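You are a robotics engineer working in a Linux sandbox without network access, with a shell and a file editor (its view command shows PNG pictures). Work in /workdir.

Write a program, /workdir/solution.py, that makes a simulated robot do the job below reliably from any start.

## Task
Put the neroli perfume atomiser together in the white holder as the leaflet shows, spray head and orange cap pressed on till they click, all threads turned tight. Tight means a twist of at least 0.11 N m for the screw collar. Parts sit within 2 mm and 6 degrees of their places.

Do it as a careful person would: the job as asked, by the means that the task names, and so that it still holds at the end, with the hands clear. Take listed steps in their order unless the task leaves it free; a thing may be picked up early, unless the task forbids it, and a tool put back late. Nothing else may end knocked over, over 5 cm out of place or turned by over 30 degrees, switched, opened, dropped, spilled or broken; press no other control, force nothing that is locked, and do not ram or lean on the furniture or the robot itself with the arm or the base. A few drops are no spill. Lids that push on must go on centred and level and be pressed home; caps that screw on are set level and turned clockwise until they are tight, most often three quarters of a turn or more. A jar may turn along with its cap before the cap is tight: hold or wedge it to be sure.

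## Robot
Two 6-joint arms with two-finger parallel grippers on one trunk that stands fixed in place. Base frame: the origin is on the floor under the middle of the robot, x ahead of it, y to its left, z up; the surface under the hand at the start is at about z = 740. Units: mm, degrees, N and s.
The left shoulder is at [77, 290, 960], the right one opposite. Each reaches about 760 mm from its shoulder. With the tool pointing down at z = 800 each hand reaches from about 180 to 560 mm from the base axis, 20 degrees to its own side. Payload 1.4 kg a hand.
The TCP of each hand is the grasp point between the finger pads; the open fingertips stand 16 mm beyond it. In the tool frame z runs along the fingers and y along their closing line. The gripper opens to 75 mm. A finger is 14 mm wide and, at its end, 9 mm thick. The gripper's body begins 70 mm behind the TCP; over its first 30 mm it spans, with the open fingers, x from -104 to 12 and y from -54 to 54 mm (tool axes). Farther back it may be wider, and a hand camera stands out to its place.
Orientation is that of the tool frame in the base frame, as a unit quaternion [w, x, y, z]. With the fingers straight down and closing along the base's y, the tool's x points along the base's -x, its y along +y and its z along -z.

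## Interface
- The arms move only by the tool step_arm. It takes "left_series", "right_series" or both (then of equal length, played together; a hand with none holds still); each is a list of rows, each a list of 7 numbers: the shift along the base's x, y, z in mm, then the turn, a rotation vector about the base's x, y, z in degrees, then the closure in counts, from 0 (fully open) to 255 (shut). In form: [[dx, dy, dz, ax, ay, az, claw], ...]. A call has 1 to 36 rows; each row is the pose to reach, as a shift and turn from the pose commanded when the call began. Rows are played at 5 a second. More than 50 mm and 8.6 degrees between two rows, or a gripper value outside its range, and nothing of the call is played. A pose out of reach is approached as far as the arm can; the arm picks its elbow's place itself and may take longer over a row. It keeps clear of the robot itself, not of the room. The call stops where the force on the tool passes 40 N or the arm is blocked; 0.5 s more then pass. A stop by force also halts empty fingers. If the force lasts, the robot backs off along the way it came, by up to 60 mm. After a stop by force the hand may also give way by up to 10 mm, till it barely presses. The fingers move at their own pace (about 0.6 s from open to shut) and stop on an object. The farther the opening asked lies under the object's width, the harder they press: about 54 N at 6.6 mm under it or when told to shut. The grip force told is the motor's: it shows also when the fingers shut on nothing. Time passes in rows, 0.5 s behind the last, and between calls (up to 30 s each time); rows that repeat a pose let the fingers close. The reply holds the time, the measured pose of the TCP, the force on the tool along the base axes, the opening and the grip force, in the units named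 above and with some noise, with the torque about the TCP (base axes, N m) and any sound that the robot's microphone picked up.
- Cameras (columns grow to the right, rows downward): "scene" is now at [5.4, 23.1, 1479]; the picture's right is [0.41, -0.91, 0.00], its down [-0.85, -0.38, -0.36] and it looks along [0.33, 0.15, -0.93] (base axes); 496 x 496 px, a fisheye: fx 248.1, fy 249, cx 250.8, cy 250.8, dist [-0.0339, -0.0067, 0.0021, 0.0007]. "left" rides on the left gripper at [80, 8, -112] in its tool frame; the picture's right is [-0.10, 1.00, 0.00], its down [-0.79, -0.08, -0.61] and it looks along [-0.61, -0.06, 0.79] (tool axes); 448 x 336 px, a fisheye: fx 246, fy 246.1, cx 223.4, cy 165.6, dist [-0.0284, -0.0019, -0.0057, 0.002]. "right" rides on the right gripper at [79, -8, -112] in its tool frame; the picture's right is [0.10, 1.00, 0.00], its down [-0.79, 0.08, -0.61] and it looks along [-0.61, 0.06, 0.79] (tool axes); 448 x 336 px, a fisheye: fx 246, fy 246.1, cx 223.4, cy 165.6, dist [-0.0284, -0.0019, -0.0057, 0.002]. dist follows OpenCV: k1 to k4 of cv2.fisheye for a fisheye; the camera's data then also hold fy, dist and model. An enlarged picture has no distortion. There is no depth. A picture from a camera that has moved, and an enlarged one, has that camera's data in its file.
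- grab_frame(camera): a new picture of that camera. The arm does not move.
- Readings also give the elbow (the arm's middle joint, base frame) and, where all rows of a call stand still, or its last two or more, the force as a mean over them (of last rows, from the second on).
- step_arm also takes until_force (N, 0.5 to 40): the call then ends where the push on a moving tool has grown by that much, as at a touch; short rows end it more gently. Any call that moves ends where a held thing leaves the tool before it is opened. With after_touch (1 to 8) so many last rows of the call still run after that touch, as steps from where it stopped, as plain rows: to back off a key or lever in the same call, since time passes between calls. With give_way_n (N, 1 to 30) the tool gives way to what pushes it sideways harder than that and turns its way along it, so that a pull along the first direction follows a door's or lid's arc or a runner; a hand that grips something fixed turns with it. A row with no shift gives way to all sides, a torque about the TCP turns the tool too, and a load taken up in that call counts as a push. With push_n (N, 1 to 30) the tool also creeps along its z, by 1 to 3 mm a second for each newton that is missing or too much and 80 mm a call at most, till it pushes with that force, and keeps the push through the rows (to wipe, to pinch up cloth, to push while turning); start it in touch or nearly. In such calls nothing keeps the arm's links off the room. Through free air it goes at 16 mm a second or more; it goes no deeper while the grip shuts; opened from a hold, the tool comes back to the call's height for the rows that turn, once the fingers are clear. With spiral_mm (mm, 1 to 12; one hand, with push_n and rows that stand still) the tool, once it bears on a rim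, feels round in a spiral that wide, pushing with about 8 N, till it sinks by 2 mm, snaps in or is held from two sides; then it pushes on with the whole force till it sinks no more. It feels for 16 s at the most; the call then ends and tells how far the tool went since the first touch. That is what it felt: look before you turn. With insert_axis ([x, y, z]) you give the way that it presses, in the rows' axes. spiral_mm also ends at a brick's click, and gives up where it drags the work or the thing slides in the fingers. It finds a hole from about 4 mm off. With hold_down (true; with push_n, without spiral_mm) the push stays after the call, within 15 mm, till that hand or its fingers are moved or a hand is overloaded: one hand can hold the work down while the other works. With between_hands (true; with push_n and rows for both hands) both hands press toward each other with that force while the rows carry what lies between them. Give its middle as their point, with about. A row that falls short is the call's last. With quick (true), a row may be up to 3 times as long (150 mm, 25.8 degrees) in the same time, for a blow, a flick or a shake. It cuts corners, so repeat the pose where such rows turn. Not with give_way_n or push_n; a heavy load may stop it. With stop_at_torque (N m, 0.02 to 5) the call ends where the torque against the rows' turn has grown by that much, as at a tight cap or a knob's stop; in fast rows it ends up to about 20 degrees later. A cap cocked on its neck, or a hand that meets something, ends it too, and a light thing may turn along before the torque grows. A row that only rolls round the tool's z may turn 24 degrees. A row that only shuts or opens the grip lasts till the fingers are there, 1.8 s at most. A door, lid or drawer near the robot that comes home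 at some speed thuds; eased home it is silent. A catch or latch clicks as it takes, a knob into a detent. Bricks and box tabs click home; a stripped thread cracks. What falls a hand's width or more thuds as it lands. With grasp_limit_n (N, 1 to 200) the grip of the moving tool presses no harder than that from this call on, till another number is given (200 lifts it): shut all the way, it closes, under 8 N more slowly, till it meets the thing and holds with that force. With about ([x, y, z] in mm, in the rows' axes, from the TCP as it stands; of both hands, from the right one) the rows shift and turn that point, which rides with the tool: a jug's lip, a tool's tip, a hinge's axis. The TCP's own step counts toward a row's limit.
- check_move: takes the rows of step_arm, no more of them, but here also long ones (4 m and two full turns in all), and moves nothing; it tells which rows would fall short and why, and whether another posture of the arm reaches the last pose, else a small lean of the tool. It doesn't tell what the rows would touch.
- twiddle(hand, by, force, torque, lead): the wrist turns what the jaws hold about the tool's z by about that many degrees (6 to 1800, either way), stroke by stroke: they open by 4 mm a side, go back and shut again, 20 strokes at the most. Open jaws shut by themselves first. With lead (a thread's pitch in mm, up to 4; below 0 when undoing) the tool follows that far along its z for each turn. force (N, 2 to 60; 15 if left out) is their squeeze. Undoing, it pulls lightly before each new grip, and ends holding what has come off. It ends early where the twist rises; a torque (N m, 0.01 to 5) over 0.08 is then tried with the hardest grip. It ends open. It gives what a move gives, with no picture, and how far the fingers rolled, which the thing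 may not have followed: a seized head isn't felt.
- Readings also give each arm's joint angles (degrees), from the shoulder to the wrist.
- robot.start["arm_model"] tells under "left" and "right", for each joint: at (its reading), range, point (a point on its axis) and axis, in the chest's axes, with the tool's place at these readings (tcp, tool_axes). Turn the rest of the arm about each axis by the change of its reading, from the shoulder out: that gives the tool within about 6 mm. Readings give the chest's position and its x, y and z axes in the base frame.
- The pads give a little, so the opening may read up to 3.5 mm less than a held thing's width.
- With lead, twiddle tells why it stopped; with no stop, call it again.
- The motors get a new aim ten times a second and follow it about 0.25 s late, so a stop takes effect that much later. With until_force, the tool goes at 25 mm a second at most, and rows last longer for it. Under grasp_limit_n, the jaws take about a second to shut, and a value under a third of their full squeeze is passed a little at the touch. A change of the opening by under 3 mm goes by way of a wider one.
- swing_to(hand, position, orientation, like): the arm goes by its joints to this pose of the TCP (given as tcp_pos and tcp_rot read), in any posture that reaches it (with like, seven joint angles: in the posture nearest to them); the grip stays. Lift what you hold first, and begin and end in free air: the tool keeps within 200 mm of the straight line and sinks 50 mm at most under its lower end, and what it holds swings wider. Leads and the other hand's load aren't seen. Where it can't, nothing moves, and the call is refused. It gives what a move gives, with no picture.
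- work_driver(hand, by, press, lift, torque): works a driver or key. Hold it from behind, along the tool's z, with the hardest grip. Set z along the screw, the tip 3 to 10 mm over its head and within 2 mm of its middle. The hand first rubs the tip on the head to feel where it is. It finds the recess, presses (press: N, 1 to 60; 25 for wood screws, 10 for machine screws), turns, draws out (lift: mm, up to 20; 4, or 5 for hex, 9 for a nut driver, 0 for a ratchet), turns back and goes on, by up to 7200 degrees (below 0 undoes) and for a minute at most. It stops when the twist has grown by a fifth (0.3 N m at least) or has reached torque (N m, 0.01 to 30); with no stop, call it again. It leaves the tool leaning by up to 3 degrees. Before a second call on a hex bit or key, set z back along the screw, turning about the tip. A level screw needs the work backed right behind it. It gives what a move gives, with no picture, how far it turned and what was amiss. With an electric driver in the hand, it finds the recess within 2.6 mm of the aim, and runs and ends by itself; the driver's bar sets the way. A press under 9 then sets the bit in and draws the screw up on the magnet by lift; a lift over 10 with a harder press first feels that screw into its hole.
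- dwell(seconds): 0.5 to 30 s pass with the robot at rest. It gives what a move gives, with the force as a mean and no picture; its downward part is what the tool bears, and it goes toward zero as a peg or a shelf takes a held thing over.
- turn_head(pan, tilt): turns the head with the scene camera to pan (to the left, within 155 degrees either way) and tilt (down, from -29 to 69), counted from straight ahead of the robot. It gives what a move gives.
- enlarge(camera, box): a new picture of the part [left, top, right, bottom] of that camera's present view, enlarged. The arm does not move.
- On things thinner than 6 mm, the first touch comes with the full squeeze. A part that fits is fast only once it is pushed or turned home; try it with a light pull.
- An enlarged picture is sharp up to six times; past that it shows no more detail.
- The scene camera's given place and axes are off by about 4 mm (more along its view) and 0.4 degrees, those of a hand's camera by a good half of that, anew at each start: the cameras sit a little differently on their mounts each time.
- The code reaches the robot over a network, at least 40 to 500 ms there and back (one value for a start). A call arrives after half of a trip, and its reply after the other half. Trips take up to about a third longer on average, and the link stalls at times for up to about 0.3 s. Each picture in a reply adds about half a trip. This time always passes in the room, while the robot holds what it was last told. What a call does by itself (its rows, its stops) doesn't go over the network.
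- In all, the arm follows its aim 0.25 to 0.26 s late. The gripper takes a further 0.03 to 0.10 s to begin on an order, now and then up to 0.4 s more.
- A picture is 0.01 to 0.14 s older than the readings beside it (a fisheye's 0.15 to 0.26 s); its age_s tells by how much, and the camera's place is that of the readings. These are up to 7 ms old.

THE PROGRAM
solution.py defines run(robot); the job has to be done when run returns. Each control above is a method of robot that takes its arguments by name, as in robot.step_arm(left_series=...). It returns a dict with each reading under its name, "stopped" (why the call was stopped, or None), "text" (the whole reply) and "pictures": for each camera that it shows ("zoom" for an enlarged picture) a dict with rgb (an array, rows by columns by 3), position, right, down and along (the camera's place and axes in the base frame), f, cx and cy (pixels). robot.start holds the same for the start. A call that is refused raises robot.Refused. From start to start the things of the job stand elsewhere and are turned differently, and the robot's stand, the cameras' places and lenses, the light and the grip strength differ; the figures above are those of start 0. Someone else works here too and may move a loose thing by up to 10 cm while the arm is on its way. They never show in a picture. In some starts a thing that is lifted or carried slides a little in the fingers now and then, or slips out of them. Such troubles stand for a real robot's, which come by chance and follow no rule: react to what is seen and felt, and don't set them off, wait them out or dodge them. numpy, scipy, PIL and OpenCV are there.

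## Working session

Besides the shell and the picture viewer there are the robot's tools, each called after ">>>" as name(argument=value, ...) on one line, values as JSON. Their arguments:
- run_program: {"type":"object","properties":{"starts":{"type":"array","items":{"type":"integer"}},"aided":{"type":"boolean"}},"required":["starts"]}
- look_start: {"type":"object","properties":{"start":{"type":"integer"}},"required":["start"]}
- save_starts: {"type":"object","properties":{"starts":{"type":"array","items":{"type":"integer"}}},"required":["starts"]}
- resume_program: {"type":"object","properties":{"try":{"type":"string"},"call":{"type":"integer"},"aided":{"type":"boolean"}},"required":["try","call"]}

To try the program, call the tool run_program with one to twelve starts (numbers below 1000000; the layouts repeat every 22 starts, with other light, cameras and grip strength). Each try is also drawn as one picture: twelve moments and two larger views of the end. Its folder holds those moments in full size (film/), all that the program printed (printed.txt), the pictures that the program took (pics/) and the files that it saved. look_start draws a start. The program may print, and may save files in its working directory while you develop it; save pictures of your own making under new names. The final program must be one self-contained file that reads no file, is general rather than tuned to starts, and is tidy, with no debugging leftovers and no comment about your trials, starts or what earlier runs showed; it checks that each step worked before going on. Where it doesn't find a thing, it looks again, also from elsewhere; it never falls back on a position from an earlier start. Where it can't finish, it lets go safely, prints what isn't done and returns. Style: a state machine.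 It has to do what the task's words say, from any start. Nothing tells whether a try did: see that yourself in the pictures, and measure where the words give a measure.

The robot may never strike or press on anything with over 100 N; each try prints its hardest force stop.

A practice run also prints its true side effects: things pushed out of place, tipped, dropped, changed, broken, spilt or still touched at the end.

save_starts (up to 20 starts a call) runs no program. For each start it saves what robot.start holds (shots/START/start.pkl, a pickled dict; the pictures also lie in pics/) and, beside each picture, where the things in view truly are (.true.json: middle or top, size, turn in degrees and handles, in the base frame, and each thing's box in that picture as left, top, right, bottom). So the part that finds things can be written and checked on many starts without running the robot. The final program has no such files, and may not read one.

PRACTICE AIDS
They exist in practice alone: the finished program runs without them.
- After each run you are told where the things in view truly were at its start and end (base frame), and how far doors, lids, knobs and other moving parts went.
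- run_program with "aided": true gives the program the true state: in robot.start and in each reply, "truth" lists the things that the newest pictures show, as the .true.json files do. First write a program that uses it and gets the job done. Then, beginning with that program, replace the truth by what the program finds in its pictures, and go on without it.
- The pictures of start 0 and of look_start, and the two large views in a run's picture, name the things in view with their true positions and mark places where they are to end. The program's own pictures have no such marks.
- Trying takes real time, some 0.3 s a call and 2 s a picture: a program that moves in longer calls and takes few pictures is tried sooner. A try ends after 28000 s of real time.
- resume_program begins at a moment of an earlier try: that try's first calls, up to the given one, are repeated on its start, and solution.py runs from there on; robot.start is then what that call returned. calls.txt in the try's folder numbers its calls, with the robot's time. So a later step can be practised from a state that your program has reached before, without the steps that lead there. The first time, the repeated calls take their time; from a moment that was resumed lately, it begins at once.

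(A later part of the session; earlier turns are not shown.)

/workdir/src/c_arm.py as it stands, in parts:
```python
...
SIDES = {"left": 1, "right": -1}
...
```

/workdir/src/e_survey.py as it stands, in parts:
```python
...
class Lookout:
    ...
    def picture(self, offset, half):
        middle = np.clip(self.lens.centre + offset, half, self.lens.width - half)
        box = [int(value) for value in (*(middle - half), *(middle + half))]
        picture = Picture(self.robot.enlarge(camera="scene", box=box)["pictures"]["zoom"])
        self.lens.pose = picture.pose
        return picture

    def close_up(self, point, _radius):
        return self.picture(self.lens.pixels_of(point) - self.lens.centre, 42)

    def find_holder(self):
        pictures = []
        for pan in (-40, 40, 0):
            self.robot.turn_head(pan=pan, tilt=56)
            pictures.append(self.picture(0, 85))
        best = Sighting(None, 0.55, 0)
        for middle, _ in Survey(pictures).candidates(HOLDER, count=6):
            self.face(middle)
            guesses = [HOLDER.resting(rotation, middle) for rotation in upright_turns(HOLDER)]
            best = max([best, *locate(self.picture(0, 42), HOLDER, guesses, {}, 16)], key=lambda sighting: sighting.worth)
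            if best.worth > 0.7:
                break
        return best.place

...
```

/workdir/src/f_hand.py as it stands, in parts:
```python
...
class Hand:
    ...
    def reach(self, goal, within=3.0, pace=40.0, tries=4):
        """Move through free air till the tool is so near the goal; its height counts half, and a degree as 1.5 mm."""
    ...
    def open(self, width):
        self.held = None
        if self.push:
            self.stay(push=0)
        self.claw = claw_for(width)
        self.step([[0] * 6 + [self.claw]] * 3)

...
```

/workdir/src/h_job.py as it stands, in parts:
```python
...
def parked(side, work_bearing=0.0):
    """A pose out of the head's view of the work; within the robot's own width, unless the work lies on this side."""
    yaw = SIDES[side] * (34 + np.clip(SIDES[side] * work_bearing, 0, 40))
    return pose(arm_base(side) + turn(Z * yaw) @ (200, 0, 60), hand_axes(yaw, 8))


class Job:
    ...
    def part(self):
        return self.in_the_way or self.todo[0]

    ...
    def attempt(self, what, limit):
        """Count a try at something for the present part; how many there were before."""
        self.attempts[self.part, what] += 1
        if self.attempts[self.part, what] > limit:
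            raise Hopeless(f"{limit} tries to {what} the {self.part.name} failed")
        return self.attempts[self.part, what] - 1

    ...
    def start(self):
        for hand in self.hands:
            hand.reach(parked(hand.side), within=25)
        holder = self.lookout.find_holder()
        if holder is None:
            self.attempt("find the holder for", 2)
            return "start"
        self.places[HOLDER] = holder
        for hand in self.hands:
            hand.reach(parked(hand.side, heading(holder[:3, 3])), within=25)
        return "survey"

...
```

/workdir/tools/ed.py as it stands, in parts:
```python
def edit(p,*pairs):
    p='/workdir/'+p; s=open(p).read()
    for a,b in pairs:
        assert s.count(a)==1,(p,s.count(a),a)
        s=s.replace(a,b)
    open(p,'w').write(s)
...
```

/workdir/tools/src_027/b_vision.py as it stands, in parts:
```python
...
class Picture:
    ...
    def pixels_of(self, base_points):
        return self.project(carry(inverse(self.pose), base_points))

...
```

```bash
cd /workdir; grep -n -A6 "def on_level" src/*.py; tools/py - <<'E'
from ed import *
import re
s=open('src/b_vision.py').read()
s2=re.sub(r'\n    def on_level\(.*?\n(?=\n)','',s,count=1,flags=re.S); print(len(s)-len(s2)); open('src/b_vision.py','w').write(s2)
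edit('src/e_survey.py',
('''    def close_up(self, point, _radius):
        return self.picture(self.lens.pixels_of(point) - self.lens.centre, 42)
''','''    def close_up(self, point, _radius):
        """The sharpest enlargement round a point; it is wide enough for any part."""
        return self.picture(self.lens.pixels_of(point) - self.lens.centre, 42)
'''),
('''    def find_holder(self):
        pictures = []
        for pan in (-40, 40, 0):
            self.robot.turn_head(pan=pan, tilt=56)
''','''    def find_holder(self, pans, tilt):
        pictures = []
        for pan in pans:
            self.robot.turn_head(pan=pan, tilt=tilt)
'''))
edit('src/h_job.py',
('''        for hand in self.hands:
            hand.reach(parked(hand.side), within=25)
        holder = self.lookout.find_holder()
        if holder is None:
            self.attempt("find the holder for", 2)
            return "start"
''','''        """Find the holder; each new search turns the head differently, and takes the arms farther out of its view."""
        before = self.attempt("find the holder for", 3)
        for hand in self.hands:
            hand.reach(parked(hand.side, SIDES[hand.side] * 10 * before), within=25)
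        holder = self.lookout.find_holder((-40 - 12 * before, 40 + 12 * before, 0), (56, 46, 66)[before])
        if holder is None:
            return "start"
'''))
E
sed -n '/^class Picture/,/^class Shape/p' src/b_vision.py | tail -32; tools/dev.sh exp/r1.py
```

```text
src/b_vision.py:48:    def on_level(self, pixels, z):
src/b_vision.py-49-        """Where the rays through these pixels meet the height z, in the base frame."""
src/b_vision.py-50-        rays = self.rays(pixels) @ self.pose[:3, :3].T
src/b_vision.py-51-        return self.pose[:3, 3] + rays * (z - self.pose[2, 3]) / rays[..., 2:]
src/b_vision.py-52-
src/b_vision.py-53-    @staticmethod
src/b_vision.py-54-    def sample(image, pixels):
258
            doubled = np.dstack([xx - yy, diagonal - xx - yy]) / (xx + yy + 0.02 ** 2)[..., None]
            self.fields[blur] = cv2.GaussianBlur(doubled.astype(np.float32), (0, 0), blur)
        return self.fields[blur]

    def project(self, points):
        points = np.asarray(points, float)
        if self.dist is None:
            flat = points[..., :2] / np.maximum(points[..., 2:], 1e-3)
        else:
            radius = np.maximum(np.linalg.norm(points[..., :2], axis=-1, keepdims=True), 1e-9)
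            angle = np.arctan2(radius, points[..., 2:])
            flat = points[..., :2] / radius * angle * np.polyval(np.r_[self.dist[::-1], 1], angle ** 2)
        return flat * self.focal + self.centre

    def rays(self, pixels):
        """Directions through pixels of an enlarged (undistorted) picture."""
        flat = (np.asarray(pixels, float) - self.centre) / self.focal
        return unit(np.concatenate([flat, np.ones_like(flat[..., :1])], axis=-1))

    def holds(self, pixels, margin=3):
        return ((pixels >= margin) & (pixels <= np.array([self.width, self.height]) - 1 - margin)).all(axis=-1)

    def pixels_of(self, base_points):
        return self.project(carry(inverse(self.pose), base_points))

    @staticmethod
    def sample(image, pixels):
        pixels = np.asarray(pixels, np.float32)
        return cv2.remap(image, pixels[..., 0], pixels[..., 1], cv2.INTER_LINEAR, borderMode=cv2.BORDER_REPLICATE)


class Shape:
```

```bash
cd /workdir; grep -n "\.rays(" src/*.py tools/*.py exp/dev.py | head -4; if ! grep -q "\.rays(" src/*.py; then tools/py - <<'E'
import re
s=open('src/b_vision.py').read()
s2=re.sub(r'\n    def rays\(.*?\n(?=\n)','',s,count=1,flags=re.S); print(len(s)-len(s2)); open('src/b_vision.py','w').write(s2)
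E
fi; tools/dev.sh exp/r1.py
```

```text
src/b_vision.py:248:            ray = picture.rays(picture.project(middle) + (column - span, row - span))
tools/final_032.py:161:        rays = self.rays(pixels) @ self.pose[:3, :3].T
tools/final_032.py:364:            ray = picture.rays(picture.project(middle) + (column - span, row - span))
```

>>> run_program(starts=[220,221,222,223,224,225,226,227,228,229], aided=true)

```text
start 220: the program ran to its end; ended at 721 s after 526 calls; force stops 0; side effects: none; picture: runs/036_start220/film.png
truly, at the start (base frame, mm): neroli flask middle [563.0, 60.0, 780.0], turned 51.0 degrees; spray pump middle [434.0, 204.0, 797.0], turned -115.0 degrees; screw collar middle [414.0, 69.0, 748.0], turned -117.0 degrees; spray head middle [453.0, -268.0, 747.0], turned -108.0 degrees; perfume overcap middle [522.0, -202.0, 761.0], turned -14.0 degrees; pump holder middle [434.0, 204.0, 781.0], turned -115.0 degrees; red lipstick refill middle [436.0, 296.0, 779.0], turned -90.0 degrees; pink lipstick refill middle [484.0, 296.0, 779.0], turned -90.0 degrees; orange lipstick refill middle [436.0, 344.0, 779.0], turned -90.0 degrees; refill holder middle [460.0, 320.0, 754.0], turned -90.0 degrees; purple lipstick refill middle [484.0, 344.0, 779.0], turned -90.0 degrees; cream header sign middle [580.0, 290.0, 795.0], turned -90.0 degrees; slotted sign holder middle [580.0, 290.0, 749.0], turned -90.0 degrees
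truly, at the end (base frame, mm): neroli flask middle [470.0, 24.0, 788.0], turned 89.0 degrees; spray pump middle [470.0, 25.0, 804.0], turned -144.0 degrees; screw collar middle [470.0, 24.0, 826.0], turned -130.0 degrees; spray head middle [470.0, 25.0, 849.0], turned -71.0 degrees; perfume overcap middle [470.0, 24.0, 842.0], turned 17.0 degrees; orange lipstick refill middle [436.0, 344.0, 779.0], turned -90.0 degrees; red lipstick refill middle [436.0, 296.0, 779.0], turned -90.0 degrees; purple lipstick refill middle [484.0, 344.0, 779.0], turned -90.0 degrees; refill holder middle [460.0, 320.0, 754.0], turned -90.0 degrees; pink lipstick refill middle [484.0, 296.0, 779.0], turned -90.0 degrees; pump holder middle [434.0, 204.0, 781.0], turned -115.0 degrees; black tester stand middle [470.0, 640.0, 753.0], turned -90.0 degrees; cream header sign middle [580.0, 290.0, 795.0], turned -90.0 degrees
The collar is tight at 0.23 N m.
The spray head has clicked.
345 carry the orange cap slipped in the fingers
The orange cap has clicked.
Done: the atomiser is put together.

start 221: the program ran to its end; ended at 504 s after 415 calls; force stops 0; side effects: none; picture: runs/036_start221/film.png
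truly, at the start (base frame, mm): neroli flask middle [421.0, 184.0, 780.0], turned 72.0 degrees; spray pump middle [563.0, 44.0, 797.0], turned -65.0 degrees; screw collar middle [306.0, -123.0, 748.0], turned -130.0 degrees; spray head middle [391.0, 36.0, 747.0], turned -145.0 degrees; perfume overcap middle [553.0, -36.0, 761.0], turned 123.0 degrees; red lipstick refill middle [436.0, 296.0, 779.0], turned -90.0 degrees; pink lipstick refill middle [484.0, 296.0, 779.0], turned -90.0 degrees; orange lipstick refill middle [436.0, 344.0, 779.0], turned -90.0 degrees; refill holder middle [460.0, 320.0, 754.0], turned -90.0 degrees; purple lipstick refill middle [484.0, 344.0, 779.0], turned -90.0 degrees; pump holder middle [563.0, 44.0, 781.0], turned -65.0 degrees; cream header sign middle [580.0, 290.0, 795.0], turned -90.0 degrees; slotted sign holder middle [580.0, 290.0, 749.0], turned -90.0 degrees
truly, at the end (base frame, mm): neroli flask middle [470.0, 25.0, 788.0], turned 90.0 degrees; screw collar middle [470.0, 25.0, 826.0], turned -101.0 degrees; spray head middle [469.0, 24.0, 849.0], turned -109.0 degrees; perfume overcap middle [470.0, 25.0, 842.0], turned 87.0 degrees; orange lipstick refill middle [436.0, 344.0, 779.0], turned -90.0 degrees; refill holder middle [460.0, 320.0, 754.0], turned -90.0 degrees; black tester stand middle [470.0, 640.0, 753.0], turned -90.0 degrees; cream header sign middle [580.0, 290.0, 795.0], turned -90.0 degrees
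The collar is tight at 0.21 N m.
The spray head has clicked.
The orange cap has clicked.
Done: the atomiser is put together.

start 222: the program ran to its end; ended at 946 s after 572 calls; force stops 0; side effects: none; picture: runs/036_start222/film.png
truly, at the start (base frame, mm): neroli flask middle [508.0, -250.0, 780.0], turned 170.0 degrees; spray pump middle [604.0, -110.0, 797.0], turned -77.0 degrees; screw collar middle [691.0, -45.0, 748.0], turned -154.0 degrees; spray head middle [429.0, -113.0, 747.0], turned 67.0 degrees; perfume overcap middle [393.0, -193.0, 761.0], turned -158.0 degrees; red lipstick refill middle [486.0, 146.0, 779.0], turned -90.0 degrees; orange lipstick refill middle [486.0, 194.0, 779.0], turned -90.0 degrees; pink lipstick refill middle [534.0, 146.0, 779.0], turned -90.0 degrees; refill holder middle [510.0, 170.0, 754.0], turned -90.0 degrees; pump holder middle [604.0, -110.0, 781.0], turned -77.0 degrees; purple lipstick refill middle [534.0, 194.0, 779.0], turned -90.0 degrees; cream header sign middle [630.0, 140.0, 795.0], turned -90.0 degrees; slotted sign holder middle [630.0, 140.0, 749.0], turned -90.0 degrees
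truly, at the end (base frame, mm): neroli flask middle [520.0, -125.0, 788.0], turned 89.0 degrees; screw collar middle [520.0, -125.0, 826.0], turned 170.0 degrees; spray head middle [520.0, -125.0, 849.0], turned 33.0 degrees; perfume overcap middle [520.0, -125.0, 842.0], turned -146.0 degrees; black tester stand middle [520.0, 490.0, 753.0], turned -90.0 degrees; orange lipstick refill middle [486.0, 194.0, 779.0], turned -90.0 degrees
173 grasp the fingers met something beside the collar
203 grasp the fingers met something beside the collar
235 grasp the fingers met something beside the collar
269 grasp the fingers met something beside the collar
344 approach the collar isn't where it was seen
The collar is tight at 0.21 N m.
The spray head has clicked.
The orange cap has clicked.
Done: the atomiser is put together.

start 223: the program ran to its end; ended at 500 s after 396 calls; force stops 0; side effects: none; picture: runs/036_start223/film.png
truly, at the start (base frame, mm): neroli flask middle [424.0, -215.0, 780.0], turned -147.0 degrees; screw collar middle [286.0, -346.0, 748.0], turned -56.0 degrees; spray head middle [573.0, -306.0, 747.0], turned -136.0 degrees; perfume overcap middle [516.0, -464.0, 761.0], turned 152.0 degrees; pump holder middle [537.0, -181.0, 781.0], turned -96.0 degrees; red lipstick refill middle [588.0, -99.0, 779.0], turned -135.0 degrees; orange lipstick refill middle [622.0, -65.0, 779.0], turned -135.0 degrees; pink lipstick refill middle [622.0, -133.0, 779.0], turned -135.0 degrees; refill holder middle [622.0, -99.0, 754.0], turned -135.0 degrees; purple lipstick refill middle [656.0, -99.0, 779.0], turned -135.0 degrees
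truly, at the end (base frame, mm): neroli flask middle [421.0, -315.0, 788.0], turned -136.0 degrees; screw collar middle [421.0, -315.0, 826.0], turned 4.0 degrees; perfume overcap middle [421.0, -315.0, 842.0], turned 144.0 degrees; supply carton middle [198.0, -813.0, 785.0], turned -131.0 degrees
The collar is tight at 0.23 N m.
The spray head has clicked.
313 approach the orange cap isn't where it was seen
The orange cap has clicked.
Done: the atomiser is put together.

start 224: the program ran to its end; ended at 522 s after 403 calls; force stops 0; side effects: none; picture: runs/036_start224/film.png
truly, at the start (base frame, mm): neroli flask middle [347.0, 127.0, 780.0], turned 113.0 degrees; spray pump middle [468.0, 112.0, 797.0], turned -112.0 degrees; screw collar middle [509.0, -144.0, 748.0], turned 84.0 degrees; spray head middle [551.0, 7.0, 747.0], turned -147.0 degrees; perfume overcap middle [529.0, -45.0, 761.0], turned -160.0 degrees; pump holder middle [468.0, 112.0, 781.0], turned -112.0 degrees; red lipstick refill middle [436.0, 246.0, 779.0], turned -90.0 degrees; orange lipstick refill middle [436.0, 294.0, 779.0], turned -90.0 degrees; pink lipstick refill middle [484.0, 246.0, 779.0], turned -90.0 degrees; refill holder middle [460.0, 270.0, 754.0], turned -90.0 degrees; purple lipstick refill middle [484.0, 294.0, 779.0], turned -90.0 degrees; cream header sign middle [580.0, 240.0, 795.0], turned -90.0 degrees; slotted sign holder middle [580.0, 240.0, 749.0], turned -90.0 degrees
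truly, at the end (base frame, mm): neroli flask middle [470.0, -26.0, 788.0], turned 90.0 degrees; spray pump middle [470.0, -26.0, 804.0], turned -118.0 degrees; screw collar middle [470.0, -26.0, 826.0], turned 96.0 degrees; spray head middle [470.0, -26.0, 849.0], turned 178.0 degrees; perfume overcap middle [470.0, -26.0, 842.0], turned -132.0 degrees; orange lipstick refill middle [436.0, 294.0, 779.0], turned -90.0 degrees; red lipstick refill middle [436.0, 246.0, 779.0], turned -90.0 degrees; purple lipstick refill middle [484.0, 294.0, 779.0], turned -90.0 degrees; refill holder middle [460.0, 270.0, 754.0], turned -90.0 degrees; pink lipstick refill middle [484.0, 246.0, 779.0], turned -90.0 degrees; black tester stand middle [470.0, 590.0, 753.0], turned -90.0 degrees
The collar is tight at 0.28 N m.
The spray head has clicked.
The orange cap has clicked.
Done: the atomiser is put together.

start 225: the program ran to its end; ended at 432 s after 348 calls; force stops 0; side effects: none; picture: runs/036_start225/film.png
truly, at the start (base frame, mm): neroli flask middle [452.0, -321.0, 780.0], turned 135.0 degrees; spray pump middle [559.0, -286.0, 797.0], turned -159.0 degrees; screw collar middle [324.0, -201.0, 748.0], turned -146.0 degrees; spray head middle [497.0, -406.0, 747.0], turned -167.0 degrees; perfume overcap middle [422.0, -438.0, 761.0], turned 30.0 degrees; pump holder middle [559.0, -286.0, 781.0], turned -159.0 degrees; red lipstick refill middle [553.0, -64.0, 779.0], turned -135.0 degrees; leaflet middle [645.0, -503.0, 873.0], turned -128.0 degrees; orange lipstick refill middle [587.0, -30.0, 779.0], turned -135.0 degrees; pink lipstick refill middle [587.0, -98.0, 779.0], turned -135.0 degrees; refill holder middle [587.0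, -64.0, 754.0], turned -135.0 degrees; purple lipstick refill middle [621.0, -64.0, 779.0], turned -135.0 degrees; cream header sign middle [651.0, -170.0, 795.0], turned -135.0 degrees; supply carton middle [163.0, -778.0, 785.0], turned -131.0 degrees
truly, at the end (base frame, mm): neroli flask middle [385.0, -279.0, 788.0], turned 44.0 degrees; screw collar middle [385.0, -279.0, 826.0], turned 176.0 degrees; spray head middle [385.0, -279.0, 849.0], turned 158.0 degrees; perfume overcap middle [385.0, -279.0, 842.0], turned 54.0 degrees; supply carton middle [163.0, -778.0, 785.0], turned -131.0 degrees
The collar is tight at 0.24 N m.
The spray head has clicked.
The orange cap has clicked.
Done: the atomiser is put together.

start 226: the program ran to its end; ended at 446 s after 387 calls; force stops 0; side effects: none; picture: runs/036_start226/film.png
truly, at the start (base frame, mm): neroli flask middle [454.0, -268.0, 780.0], turned -126.0 degrees; spray pump middle [572.0, -272.0, 797.0], turned -146.0 degrees; screw collar middle [417.0, -222.0, 748.0], turned -5.0 degrees; spray head middle [319.0, -222.0, 747.0], turned 121.0 degrees; perfume overcap middle [306.0, -455.0, 761.0], turned 60.0 degrees; pump holder middle [572.0, -272.0, 781.0], turned -146.0 degrees; red lipstick refill middle [624.0, -134.0, 779.0], turned -135.0 degrees; orange lipstick refill middle [658.0, -100.0, 779.0], turned -135.0 degrees
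truly, at the end (base frame, mm): neroli flask middle [456.0, -350.0, 788.0], turned -136.0 degrees; screw collar middle [456.0, -350.0, 826.0], turned -29.0 degrees; spray head middle [456.0, -350.0, 849.0], turned 63.0 degrees; perfume overcap middle [456.0, -350.0, 842.0], turned 110.0 degrees; supply carton middle [233.0, -849.0, 785.0], turned -131.0 degrees
The collar is tight at 0.26 N m.
The spray head has clicked.
The orange cap has clicked.
Done: the atomiser is put together.

start 227: the program ran to its end; ended at 688 s after 502 calls; force stops 0; side effects: none; picture: runs/036_start227/film.png
truly, at the start (base frame, mm): neroli flask middle [505.0, -353.0, 780.0], turned 6.0 degrees; spray pump middle [547.0, -223.0, 797.0], turned -142.0 degrees; screw collar middle [391.0, -218.0, 748.0], turned 80.0 degrees; spray head middle [294.0, -433.0, 747.0], turned 177.0 degrees; perfume overcap middle [387.0, -543.0, 761.0], turned -9.0 degrees; red lipstick refill middle [588.0, -99.0, 779.0], turned -135.0 degrees; pump holder middle [547.0, -223.0, 781.0], turned -142.0 degrees; orange lipstick refill middle [622.0, -65.0, 779.0], turned -135.0 degrees; pink lipstick refill middle [622.0, -133.0, 779.0], turned -135.0 degrees; refill holder middle [622.0, -99.0, 754.0], turned -135.0 degrees; purple lipstick refill middle [656.0, -99.0, 779.0], turned -135.0 degrees
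truly, at the end (base frame, mm): neroli flask middle [421.0, -315.0, 788.0], turned 45.0 degrees; screw collar middle [421.0, -315.0, 826.0], turned 55.0 degrees; spray head middle [420.0, -315.0, 849.0], turned -161.0 degrees; perfume overcap middle [421.0, -315.0, 842.0], turned 28.0 degrees; supply carton middle [198.0, -813.0, 785.0], turned -131.0 degrees
The collar is tight at 0.21 N m.
275 approach the spray head isn't where it was seen
The spray head has clicked.
The orange cap has clicked.
Done: the atomiser is put together.

start 228: the program ran to its end; ended at 742 s after 517 calls; force stops 0; side effects: none; picture: runs/036_start228/film.png
truly, at the start (base frame, mm): neroli flask middle [419.0, -185.0, 780.0], turned -133.0 degrees; spray pump middle [551.0, -310.0, 797.0], turned -144.0 degrees; screw collar middle [451.0, -433.0, 748.0], turned 5.0 degrees; spray head middle [392.0, -476.0, 747.0], turned 166.0 degrees; perfume overcap middle [371.0, -286.0, 761.0], turned -78.0 degrees; pump holder middle [551.0, -310.0, 781.0], turned -144.0 degrees; red lipstick refill middle [588.0, -99.0, 779.0], turned -135.0 degrees; orange lipstick refill middle [622.0, -65.0, 779.0], turned -135.0 degrees; leaflet middle [664.0, -452.0, 873.0], turned -139.0 degrees; pink lipstick refill middle [622.0, -133.0, 779.0], turned -135.0 degrees; refill holder middle [622.0, -99.0, 754.0], turned -135.0 degrees; purple lipstick refill middle [656.0, -99.0, 779.0], turned -135.0 degrees; cream header sign middle [686.0, -205.0, 795.0], turned -135.0 degrees
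truly, at the end (base frame, mm): neroli flask middle [422.0, -315.0, 788.0], turned -135.0 degrees; screw collar middle [422.0, -315.0, 826.0], turned -43.0 degrees; spray head middle [421.0, -315.0, 849.0], turned 142.0 degrees; perfume overcap middle [422.0, -315.0, 842.0], turned -46.0 degrees; supply carton middle [198.0, -813.0, 785.0], turned -131.0 degrees
The collar is tight at 0.23 N m.
The spray head has clicked.
The orange cap has clicked.
Done: the atomiser is put together.

start 229: the program ran to its end; ended at 572 s after 394 calls; force stops 0; side effects: none; picture: runs/036_start229/film.png
truly, at the start (base frame, mm): neroli flask middle [567.0, -279.0, 780.0], turned -76.0 degrees; screw collar middle [500.0, -425.0, 748.0], turned 45.0 degrees; spray head middle [332.0, -253.0, 747.0], turned -12.0 degrees; perfume overcap middle [416.0, -237.0, 761.0], turned 103.0 degrees; pump holder middle [507.0, -187.0, 781.0], turned -132.0 degrees; red lipstick refill middle [588.0, -99.0, 779.0], turned -135.0 degrees; orange lipstick refill middle [622.0, -65.0, 779.0], turned -135.0 degrees; pink lipstick refill middle [622.0, -133.0, 779.0], turned -135.0 degrees; refill holder middle [622.0, -99.0, 754.0], turned -135.0 degrees; purple lipstick refill middle [656.0, -99.0, 779.0], turned -135.0 degrees
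truly, at the end (base frame, mm): neroli flask middle [421.0, -314.0, 788.0], turned -136.0 degrees; screw collar middle [421.0, -314.0, 826.0], turned 62.0 degrees; spray head middle [420.0, -315.0, 849.0], turned 32.0 degrees; perfume overcap middle [421.0, -314.0, 842.0], turned 18.0 degrees; supply carton middle [198.0, -813.0, 785.0], turned -131.0 degrees
The collar is tight at 0.22 N m.
271 approach the spray head isn't where it was seen
The spray head has clicked.
The orange cap has clicked.
Done: the atomiser is put together.
```

```bash
cd /workdir && wc -l src/*.py && cat tools/final.sh
```

```text
   111 src/a_geom.py
   253 src/b_vision.py
    88 src/c_arm.py
   143 src/d_parts.py
   340 src/e_survey.py
   340 src/f_hand.py
   346 src/g_plan.py
   650 src/h_job.py
    10 src/i_run.py
  2281 total
#!/bin/bash
cd /workdir; cat src/[a-i]_*.py | grep -v '^ *log(' > solution.py; python3 -m py_compile solution.py; grep -n 'log(\|truth' solution.py | grep -v np.log; wc -l solution.py
```

```bash
cd /workdir && tools/py tools/nar.py 036_start222 150 300 | head -150
```

```text
plan@161 | plan (158.9 'right' G(12 51 hold=0) 35 42 ([460. -20])) tilt 0.00
   shove None 159.1
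approach@162 grasp@171 | TROUBLE the fingers met something beside the collar
regain@173 survey@180 | 185 loc (([693  -43.4 753.3]) -2 101) 0.81 ([691 -45 748] -154 0)
   185 likeliest of 3 in 1 views (([699  -43.7 746.5]) 0 0)
plan@191 | plan (159.9 'right' G(0 51 hold=0) 35 42 ([460. -20])) tilt 0.00
   shove None 159.3
approach@192 | 195 loc (([697.2 -42.9 746.5]) 0 0) 0.81 ([691 -45 748] -154 0)
   195 likeliest of 2 in 2 views (([697.2 -42.9 746.5]) 0 0)
grasp@201 | TROUBLE the fingers met something beside the collar
regain@203 survey@210 | 215 loc (([693.1 -43.4 753.3]) -2 100) 0.81 ([691 -45 748] -154 0)
   215 likeliest of 5 in 2 views (([699  -43.7 746.5]) 0 0)
plan@221 | plan (159.9 'right' G(0 51 hold=0) 35 42 ([460. -20])) tilt 0.00
   shove None 159.2
approach@222 | 225 loc (([697.2 -42.4 746.5]) 0 0) 0.81 ([691 -45 748] -154 0)
   225 likeliest of 2 in 2 views (([697.2 -42.4 746.5]) 0 0)
grasp@233 | TROUBLE the fingers met something beside the collar
regain@235 survey@241 | 246 loc (([699  -43.7 746.5]) 0 0) 0.80 ([691 -45 748] -154 0)
   246 likeliest of 4 in 2 views (([699  -43.7 746.5]) 0 0)
plan@252 | plan (159.9 'right' G(0 51 hold=0) 35 42 ([460. -20])) tilt 0.00
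   shove None 159.2
approach@253 | 256 loc (([696.9 -41.8 746.5]) 0 0) 0.81 ([691 -45 748] -154 0)
   256 likeliest of 2 in 2 views (([696.9 -41.8 746.5]) 0 0)
grasp@264 | TROUBLE the fingers met something beside the collar
regain@269 survey@276 | 281 loc (([699  -43.7 746.5]) 0 0) 0.81 ([691 -45 748] -154 0)
   281 likeliest of 4 in 2 views (([699  -43.7 746.5]) 0 0)
plan@287 | plan (159.9 'right' G(0 51 hold=0) 35 42 ([460. -20])) tilt 0.00
   shove None 159.2
approach@288 | 291 loc (([697.9 -42.1 746.5]) 0 0) 0.79 ([691 -45 748] -154 0)
   291 likeliest of 2 in 2 views (([697.9 -42.1 746.5]) 0 0)
 grasp@299
```

```bash
cd /workdir && sed -n 1,330p src/h_job.py
```

```text
# ---------------------------------------------------------------- the job

FIXED = variances(0.01, 0.01, 0.01, 0.01, 0.01, 0.01)
TIGHT, PITCH = 0.2, 3.0


def parked(side, work_bearing=0.0):
    """A pose out of the head's view of the work; within the robot's own width, unless the work lies on this side."""
    yaw = SIDES[side] * (34 + np.clip(SIDES[side] * work_bearing, 0, 40))
    return pose(arm_base(side) + turn(Z * yaw) @ (200, 0, 60), hand_axes(yaw, 8))


class Job:
    """The state machine. Each state is a method that returns the name of the next."""

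    def __init__(self, robot):
        self.robot = robot
        self.hands = [Hand(robot, side) for side in SIDES]
        self.lookout = Lookout(robot)
        self.todo = list(PARTS)
        self.places, self.others, self.spots = {}, None, None
        self.hand = self.choice = self.in_the_way = self.stand_home = None
        # The parts that may lie any way, with a point near each, and the spots where a part was wrongly seen.
        self.fallen, self.misses = {}, collections.defaultdict(list)
        # For each of these parts, the views of it since it was last touched.
        self.views = collections.defaultdict(list)
        # The last overview without the known things, and for each gripped part where else its colour was to be seen.
        self.backdrop, self.lookalikes = None, {}
        self.fastened = False
        self.attempts = collections.Counter()
        self.retreats = 0

    @property
    def part(self):
        return self.in_the_way or self.todo[0]

    @property
    def fitted(self):
        return [part for part in PARTS if part not in self.todo]

    @property
    def axis(self):
        """Where the present part is to go on."""
        return self.places[PUMP if self.todo[0] in (COLLAR, HEAD) else HOLDER][:2, 3]

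    @property
    def pump_in_stand(self):
        return PUMP in self.todo and PUMP in self.places and stands(self.places[PUMP])

    def on_work(self, place):
        return stands(place) and np.linalg.norm(place[:2, 3] - self.axis) < 8

    def attempt(self, what, limit):
        """Count a try at something for the present part; how many there were before."""
        self.attempts[self.part, what] += 1
        if self.attempts[self.part, what] > limit:
            raise Hopeless(f"{limit} tries to {what} the {self.part.name} failed")
        return self.attempts[self.part, what] - 1

    def nearest_hand(self, point):
        return min(self.hands, key=lambda hand: np.linalg.norm(point - arm_base(hand.side)))

    def clearance(self, *without):
        return Clearance(self.others, {thing: place for thing, place in self.places.items() if thing not in without})

    def planner(self, part=None, places=None):
        return Planner(self.hands, part or self.part, places or self.places, self.fitted, self.others, self.spots)

    def clearing_plans(self, thing, limit):
        """Plans that shift this loose thing, so that taking the present part then costs less than the limit."""
        places = {other: place for other, place in self.places.items() if other is not PUMP or not self.pump_in_stand}
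        at, place, mover = places[thing], places[self.part], self.planner(thing, places)
        cost, hand, grip, tool, width = mover.easiest(at)
        if thing is STAND:
            spots = [self.stand_home[:2] + turn(Z * angle)[:2, 0] * 32 for angle in range(0, 360, 30)]
        else:
            spots = sorted(mover.spots, key=lambda spot: np.linalg.norm(spot - at[:2, 3]))[:6]
        foot = np.array(list(itertools.product(*[np.linspace(-1, 1, 9) * thing.half_size[0]] * 2, [3])))
        for spot in spots if cost < limit else ():
            shift = pose((*(spot - at[:2, 3]), 0))
            if mover.on_table.gaps(carry(shift @ at, foot))[2] > 0:
                after = self.planner(places={**places, thing: shift @ at}).outlook(place)
                total = after + max(cost, mover.cost(hand, shift @ tool, width, mover.on_table, 70)) / 2
                if total < limit:
                    yield Plan(total, hand, grip, facing(at) + grip.yaw, grip.lean, spot)

    def movable(self):
        """The loose things near the present part, each with the gain for which it is worth shifting."""
        gains = {part: 20 for part in self.todo[1:] if part is not PUMP}
        if self.stand_home is not None and not (self.part is PUMP and self.pump_in_stand):
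            gains[STAND] = 40 if self.pump_in_stand else 5
        return {thing: gain for thing, gain in gains.items() if thing in self.places and stands(self.places[thing])
                and np.linalg.norm((self.places[thing] - self.places[self.part])[:2, 3]) < (170 if thing is STAND else 90)}

    # ---- moves

    def travel(self, goal, within=3.0):
        """Go to the goal, over all that stands in the way."""
        hand = self.hand
        points = hand_points(round(hand.width))
        if hand.held:
            points = np.r_[points, carry(hand.grip, np.concatenate(blocks_of(hand.held)))]
        clearance, start = self.clearance(hand.held), hand.tool
        distance, angle = gap_between(start, goal)
        far = distance > 200 and not hand.held
        level, pace, margin = 0.0, 20.0 if hand.held else 40.0, min(8 + distance / 10 + angle / 5, 27)
        up, down = [start], [goal]
        for _ in range(2):
            for tool in way_between(hand.side, up[-1], down[-1], np.linspace(0, 1, 25)):
                placed = carry(tool, points)
                lowest = placed[:, 2].min()
                lack = max(min(margin - clearance.gaps(placed)[3 + (margin > 20)], CARRY_Z + 25 - lowest), far * (CARRY_Z - lowest))
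                if lack > 0:
                    level = max(level, tool[2, 3] + lack)
            up, down = (way_up(hand.side, tool, max(0, level - tool[2, 3])) for tool in (start, goal))
        if level > min(start[2, 3], goal[2, 3]):
            for tool in up + down[::-1]:
                if max(gap_between(tool, hand.tool)) > 6:
                    hand.reach(tool, within=3.5, pace=pace, tries=2)
        hand.reach(goal, within, pace)

    def park(self):
        if self.hand is not None:
            self.travel(parked(self.hand.side, heading(self.places[HOLDER][:3, 3])), within=25)
        self.hand = None

    def take_up(self, hand):
        """Work with this hand. Its first look is at its own fingers and the holder, which ties its readings to the table."""
        if hand is not self.hand:
            self.park()
        self.hand = hand
        if hand.width < 70:
            hand.open(75)
        if not hand.anchored:
            self.travel(self.planner().view_of_work(hand), within=10)
            hand.calibrate()
            self.see_holder()
            hand.anchored = True

    def let_go(self):
        """Open the fingers and lift them clear of the part between them."""
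        hand = self.hand
        top = hand.held.levels(hand.tool @ hand.grip)[1] if hand.held else self.part.levels(self.places[self.part])[1]
        hand.open(hand.width + 2 * SPARE)
        hand.lift(top + 12 - hand.tool[2, 3] - tips_level(hand.tool[:3, :3]))

    def withdraw(self):
        """Loosen the fingers and rise to carrying height."""
        hand = self.hand
        hand.open(hand.width + 2 * SPARE if hand.held or hand.grip_force > 2 else hand.width)
        hand.lift(max(CARRY_Z + 20 - hand.tool[2, 3], 20))

    def aligned(self, height, shift=(0, 0)):
        """The tool's pose that holds the part upright on the axis of the work, this high over the holder."""
        hand, holder = self.hand, self.places[HOLDER]
        axes = hand_axes(self.choice.yaw, self.choice.lean)
        axes = turn_between(axes @ hand.grip[:3, 2], Z) @ axes
        if self.part.period:
            axes = turn(Z * wrap(heading(holder[:3, 0]) - heading(axes @ hand.grip[:3, 0]), 180)) @ axes
        return pose(np.r_[self.axis + shift, holder[2, 3] + height] - axes @ hand.grip[:3, 3], axes)

    def stroke(self, yaws):
        """Turn the gripped collar clockwise through these yaws, the last way to its seat in steps; the twist, if it is tight."""
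        hand, place = self.hand, self.places[COLLAR]
        tools = [about(place[:3, 3], turn(Z * (yaw - yaws[0]))) @ hand.tool for yaw in yaws]
        loose = (place[2, 3] - self.places[HOLDER][2, 3] - COLLAR.seat - 0.7) / PITCH * 360
        swift = max(1, sum(yaws[0] - yaw < loose for yaw in yaws))
        hand.follow(tools[:swift], push=3)
        for tool in tools[swift:]:
            before = hand.torque[2]
            hand.follow([tool] * 3, push=2)
            if hand.torque[2] > TIGHT and before > 0.75 * TIGHT:
                return hand.torque[2]
        return None

    # ---- looks

    def see_holder(self):
        """Tie the hand to the holder; it may do without that once."""
        hand, before = self.hand, self.hand.saw_holder
        hand.saw_holder = hand.look_at(HOLDER, self.places, FIXED) is not None
        if not (hand.saw_holder or before):
            raise Trouble("the holder isn't seen")

    def see_held(self, picture=None):
        if not self.hand.look_at_held(self.places, picture):
            raise Trouble(f"the {self.part.name} isn't seen in the fingers")

    def see_work(self):
        """Measure the held part and the work below it; how far the part is off the work's axis, and how high."""
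        hand, part = self.hand, self.part
        self.see_holder()
        points = carry(hand.grip, part.corners())
        if part in (COLLAR, HEAD):
            points = np.r_[points, carry(inverse(hand.tool) @ self.places[PUMP], PUMP.corners() * (1, 1, 0) + 5 * Z)]
        picture = hand.picture(carry(inverse(hand.mount), points), 6)
        self.see_held(picture)
        if part in (COLLAR, HEAD):
            pump = hand.look_at(PUMP, self.places, variances(0.6, 0.6, 0.2, 0.2, 0.2, 0.1), picture, enough=80)
            if pump is not None:
                self.places[PUMP] = upright((*pump[:2, 3], self.places[PUMP][2, 3]))
        place = (hand.tool @ hand.grip)[:3, 3]
        return np.linalg.norm(place[:2] - self.axis), place[2] - self.places[HOLDER][2, 3]

    def see_fitted(self):
        """How high over the holder the part sits on the work, or None if it isn't seen there."""
        part = self.part
        self.see_holder()
        for doubt in (variances(0.5, 0.5, 3, 0.7, 0.7, 0.7), variances(1.5, 1.5, 6, 4, 4, 3)):
            place = self.hand.look_at(part, self.places, doubt, least=0.4)
            if place is not None and part.seat - 4 < place[2, 3] - self.places[HOLDER][2, 3] < part.caught + 7:
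                self.places[part][2, 3] = place[2, 3]
                return place[2, 3] - self.places[HOLDER][2, 3]
        return None

    def find(self, part, camera, candidates):
        """Look closely at these spots, each with its weight, for the part; whether it was found."""
        known = {thing: place for thing, place in self.places.items() if thing is not part}
        best, least = None, 0.4
        for middle, weight in candidates:
            picture = camera.close_up(middle, 25 + 0.6 * np.ptp(part.span)) if weight > least else None
            sightings = locate_part(picture, part, middle, known, part in self.fallen) if picture else []
            if sightings and sightings[0].worth * weight > least:
                best, least = (picture, sightings), sightings[0].worth * weight
            if least > 0.65:
                break
        if best:
            self.places[part] = self.weigh(part, *best, known)
        return bool(best)

    def weigh(self, part, picture, sightings, known):
        """The part's pose by these sightings; that of a fallen part also by earlier views of it at the same spot."""
        surest = sightings[0]
        if part not in self.fallen or (part is PUMP and stands(surest.place)):
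            return surest.place
        earlier = [(other, place) for other, place in self.views[part] if gap_between(other.pose, picture.pose)[0] > 30
                   and np.linalg.norm(carry(place - surest.place, part.middle)) < 32][-3:]
        places = [sighting.place for sighting in sightings if sighting.worth > 0.7 * surest.worth]
        place = likeliest(part, places + [place for _, place in earlier], earlier + [(picture, surest.place)], known)
        self.views[part] = earlier + [(picture, place)]
        return place

    def find_among(self, part, camera, overview):
        """Look for the part wherever the overview has its colour, and for the pump in its stand; less so where it was missed."""
        candidates = [(self.places[STAND][:3, 3] + 89 * Z, 1.0)] if part is PUMP and STAND in self.places else []
        if part is not PUMP or part in self.fallen:
            rest = overview.without(self.places, [hand for hand in self.hands if hand is not camera])
            around = self.fallen.get(part, self.places[HOLDER][:3, 3])
            candidates += rest.candidates(part, around, part in self.fallen, self.lookalikes.get(part, 0))
        missed = np.reshape(self.misses[part], (-1, 3))
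        return self.find(part, camera, [(middle, weight * 0.7 ** (np.linalg.norm((missed - middle)[:, :2], axis=1) < 30).sum())
                                        for middle, weight in candidates])

    def find_again(self, part):
        """Whether the part is still at its place, as far as the head can see that place."""
        if part not in self.places:
            return False
        place = self.places[part]
        outline = carry(place, part.corners() * (1, 1, 0) + Z * part.span[1] / 2)
        hidden = self.clearance(part, STAND).hidden_share(self.lookout.lens.pose[:3, 3], outline)
        if not (self.on_work(place) or hidden > 0.25 or self.find(part, self.lookout, [(outline.mean(axis=0), 1.0)])):
            self.lose(part, place[:3, 3])
        return part in self.places

    def unmap(self, part):
        """Take out of the map of heights what this part was taken for while its place was unknown."""
        corners = carry(self.places[part], part.corners())
        top = corners[:, 2].max()
        own = cv2.dilate(footprint(corners), disc((12 + (top - TABLE_Z) / 2) / CELL))
        self.others = np.where((own > 0) & (self.others < top + 20), np.float32(TABLE_Z), self.others)

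    def lose(self, part, point):
        """Forget the part's place: it may lie any way round this point."""
        self.places.pop(part, None)
        if part is STAND:
            self.stand_home = None
        else:
            self.fallen[part] = point

    def miss(self, why):
        """The hand doesn't find the part where it was seen."""
        middle = carry(self.places[self.part], self.part.middle)
        self.misses[self.part].append(middle)
        self.lose(self.part, middle)
        raise Trouble(why)

    # ---- states

    def start(self):
        """Find the holder; each new search turns the head differently, and takes the arms farther out of its view."""
        before = self.attempt("find the holder for", 3)
        for hand in self.hands:
            hand.reach(parked(hand.side, SIDES[hand.side] * 10 * before), within=25)
        holder = self.lookout.find_holder((-40 - 12 * before, 40 + 12 * before, 0), (56, 46, 66)[before])
        if holder is None:
            return "start"
        self.places[HOLDER] = holder
        for hand in self.hands:
            hand.reach(parked(hand.side, heading(holder[:3, 3])), within=25)
        return "survey"

    def survey(self):
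        """With the arms out of the way, find all parts that are still to be fitted."""
        self.in_the_way = None
        self.attempt("find", 16)
        self.park()
        self.lookout.face(self.places[HOLDER][:3, 3])
        missing = [part for part in [STAND] + self.todo if not self.find_again(part)]
        overview = self.lookout.overview()
        for part in missing:
            self.find_among(part, self.lookout, overview)
        if STAND in self.places and self.stand_home is None:
            self.stand_home = self.places[STAND][:3, 3].copy()
        self.backdrop = overview.without(self.places, self.hands)
        self.others, self.spots = self.backdrop.heights(), overview.bare_spots()
        return "plan" if self.part in self.places else "search"

    def search(self):
        """Look for the part from other places with a hand's camera, and where the parked arm hid the table."""
        part, holder = self.part, self.places[HOLDER][:3, 3]
        count = self.attempt("search for", 16)
        if count % 8 == 7:
            self.misses.clear()
        if count % 4 == 2 and self.attempts[part, "reach"]:
            return "inspect"
        self.fallen.setdefault(part, holder)
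        target = (self.fallen[part], holder, holder + turn(Z * 60 * count) @ (130, 0, 0))[min(count % 4, 2)]
        self.take_up(self.nearest_hand(target))
```

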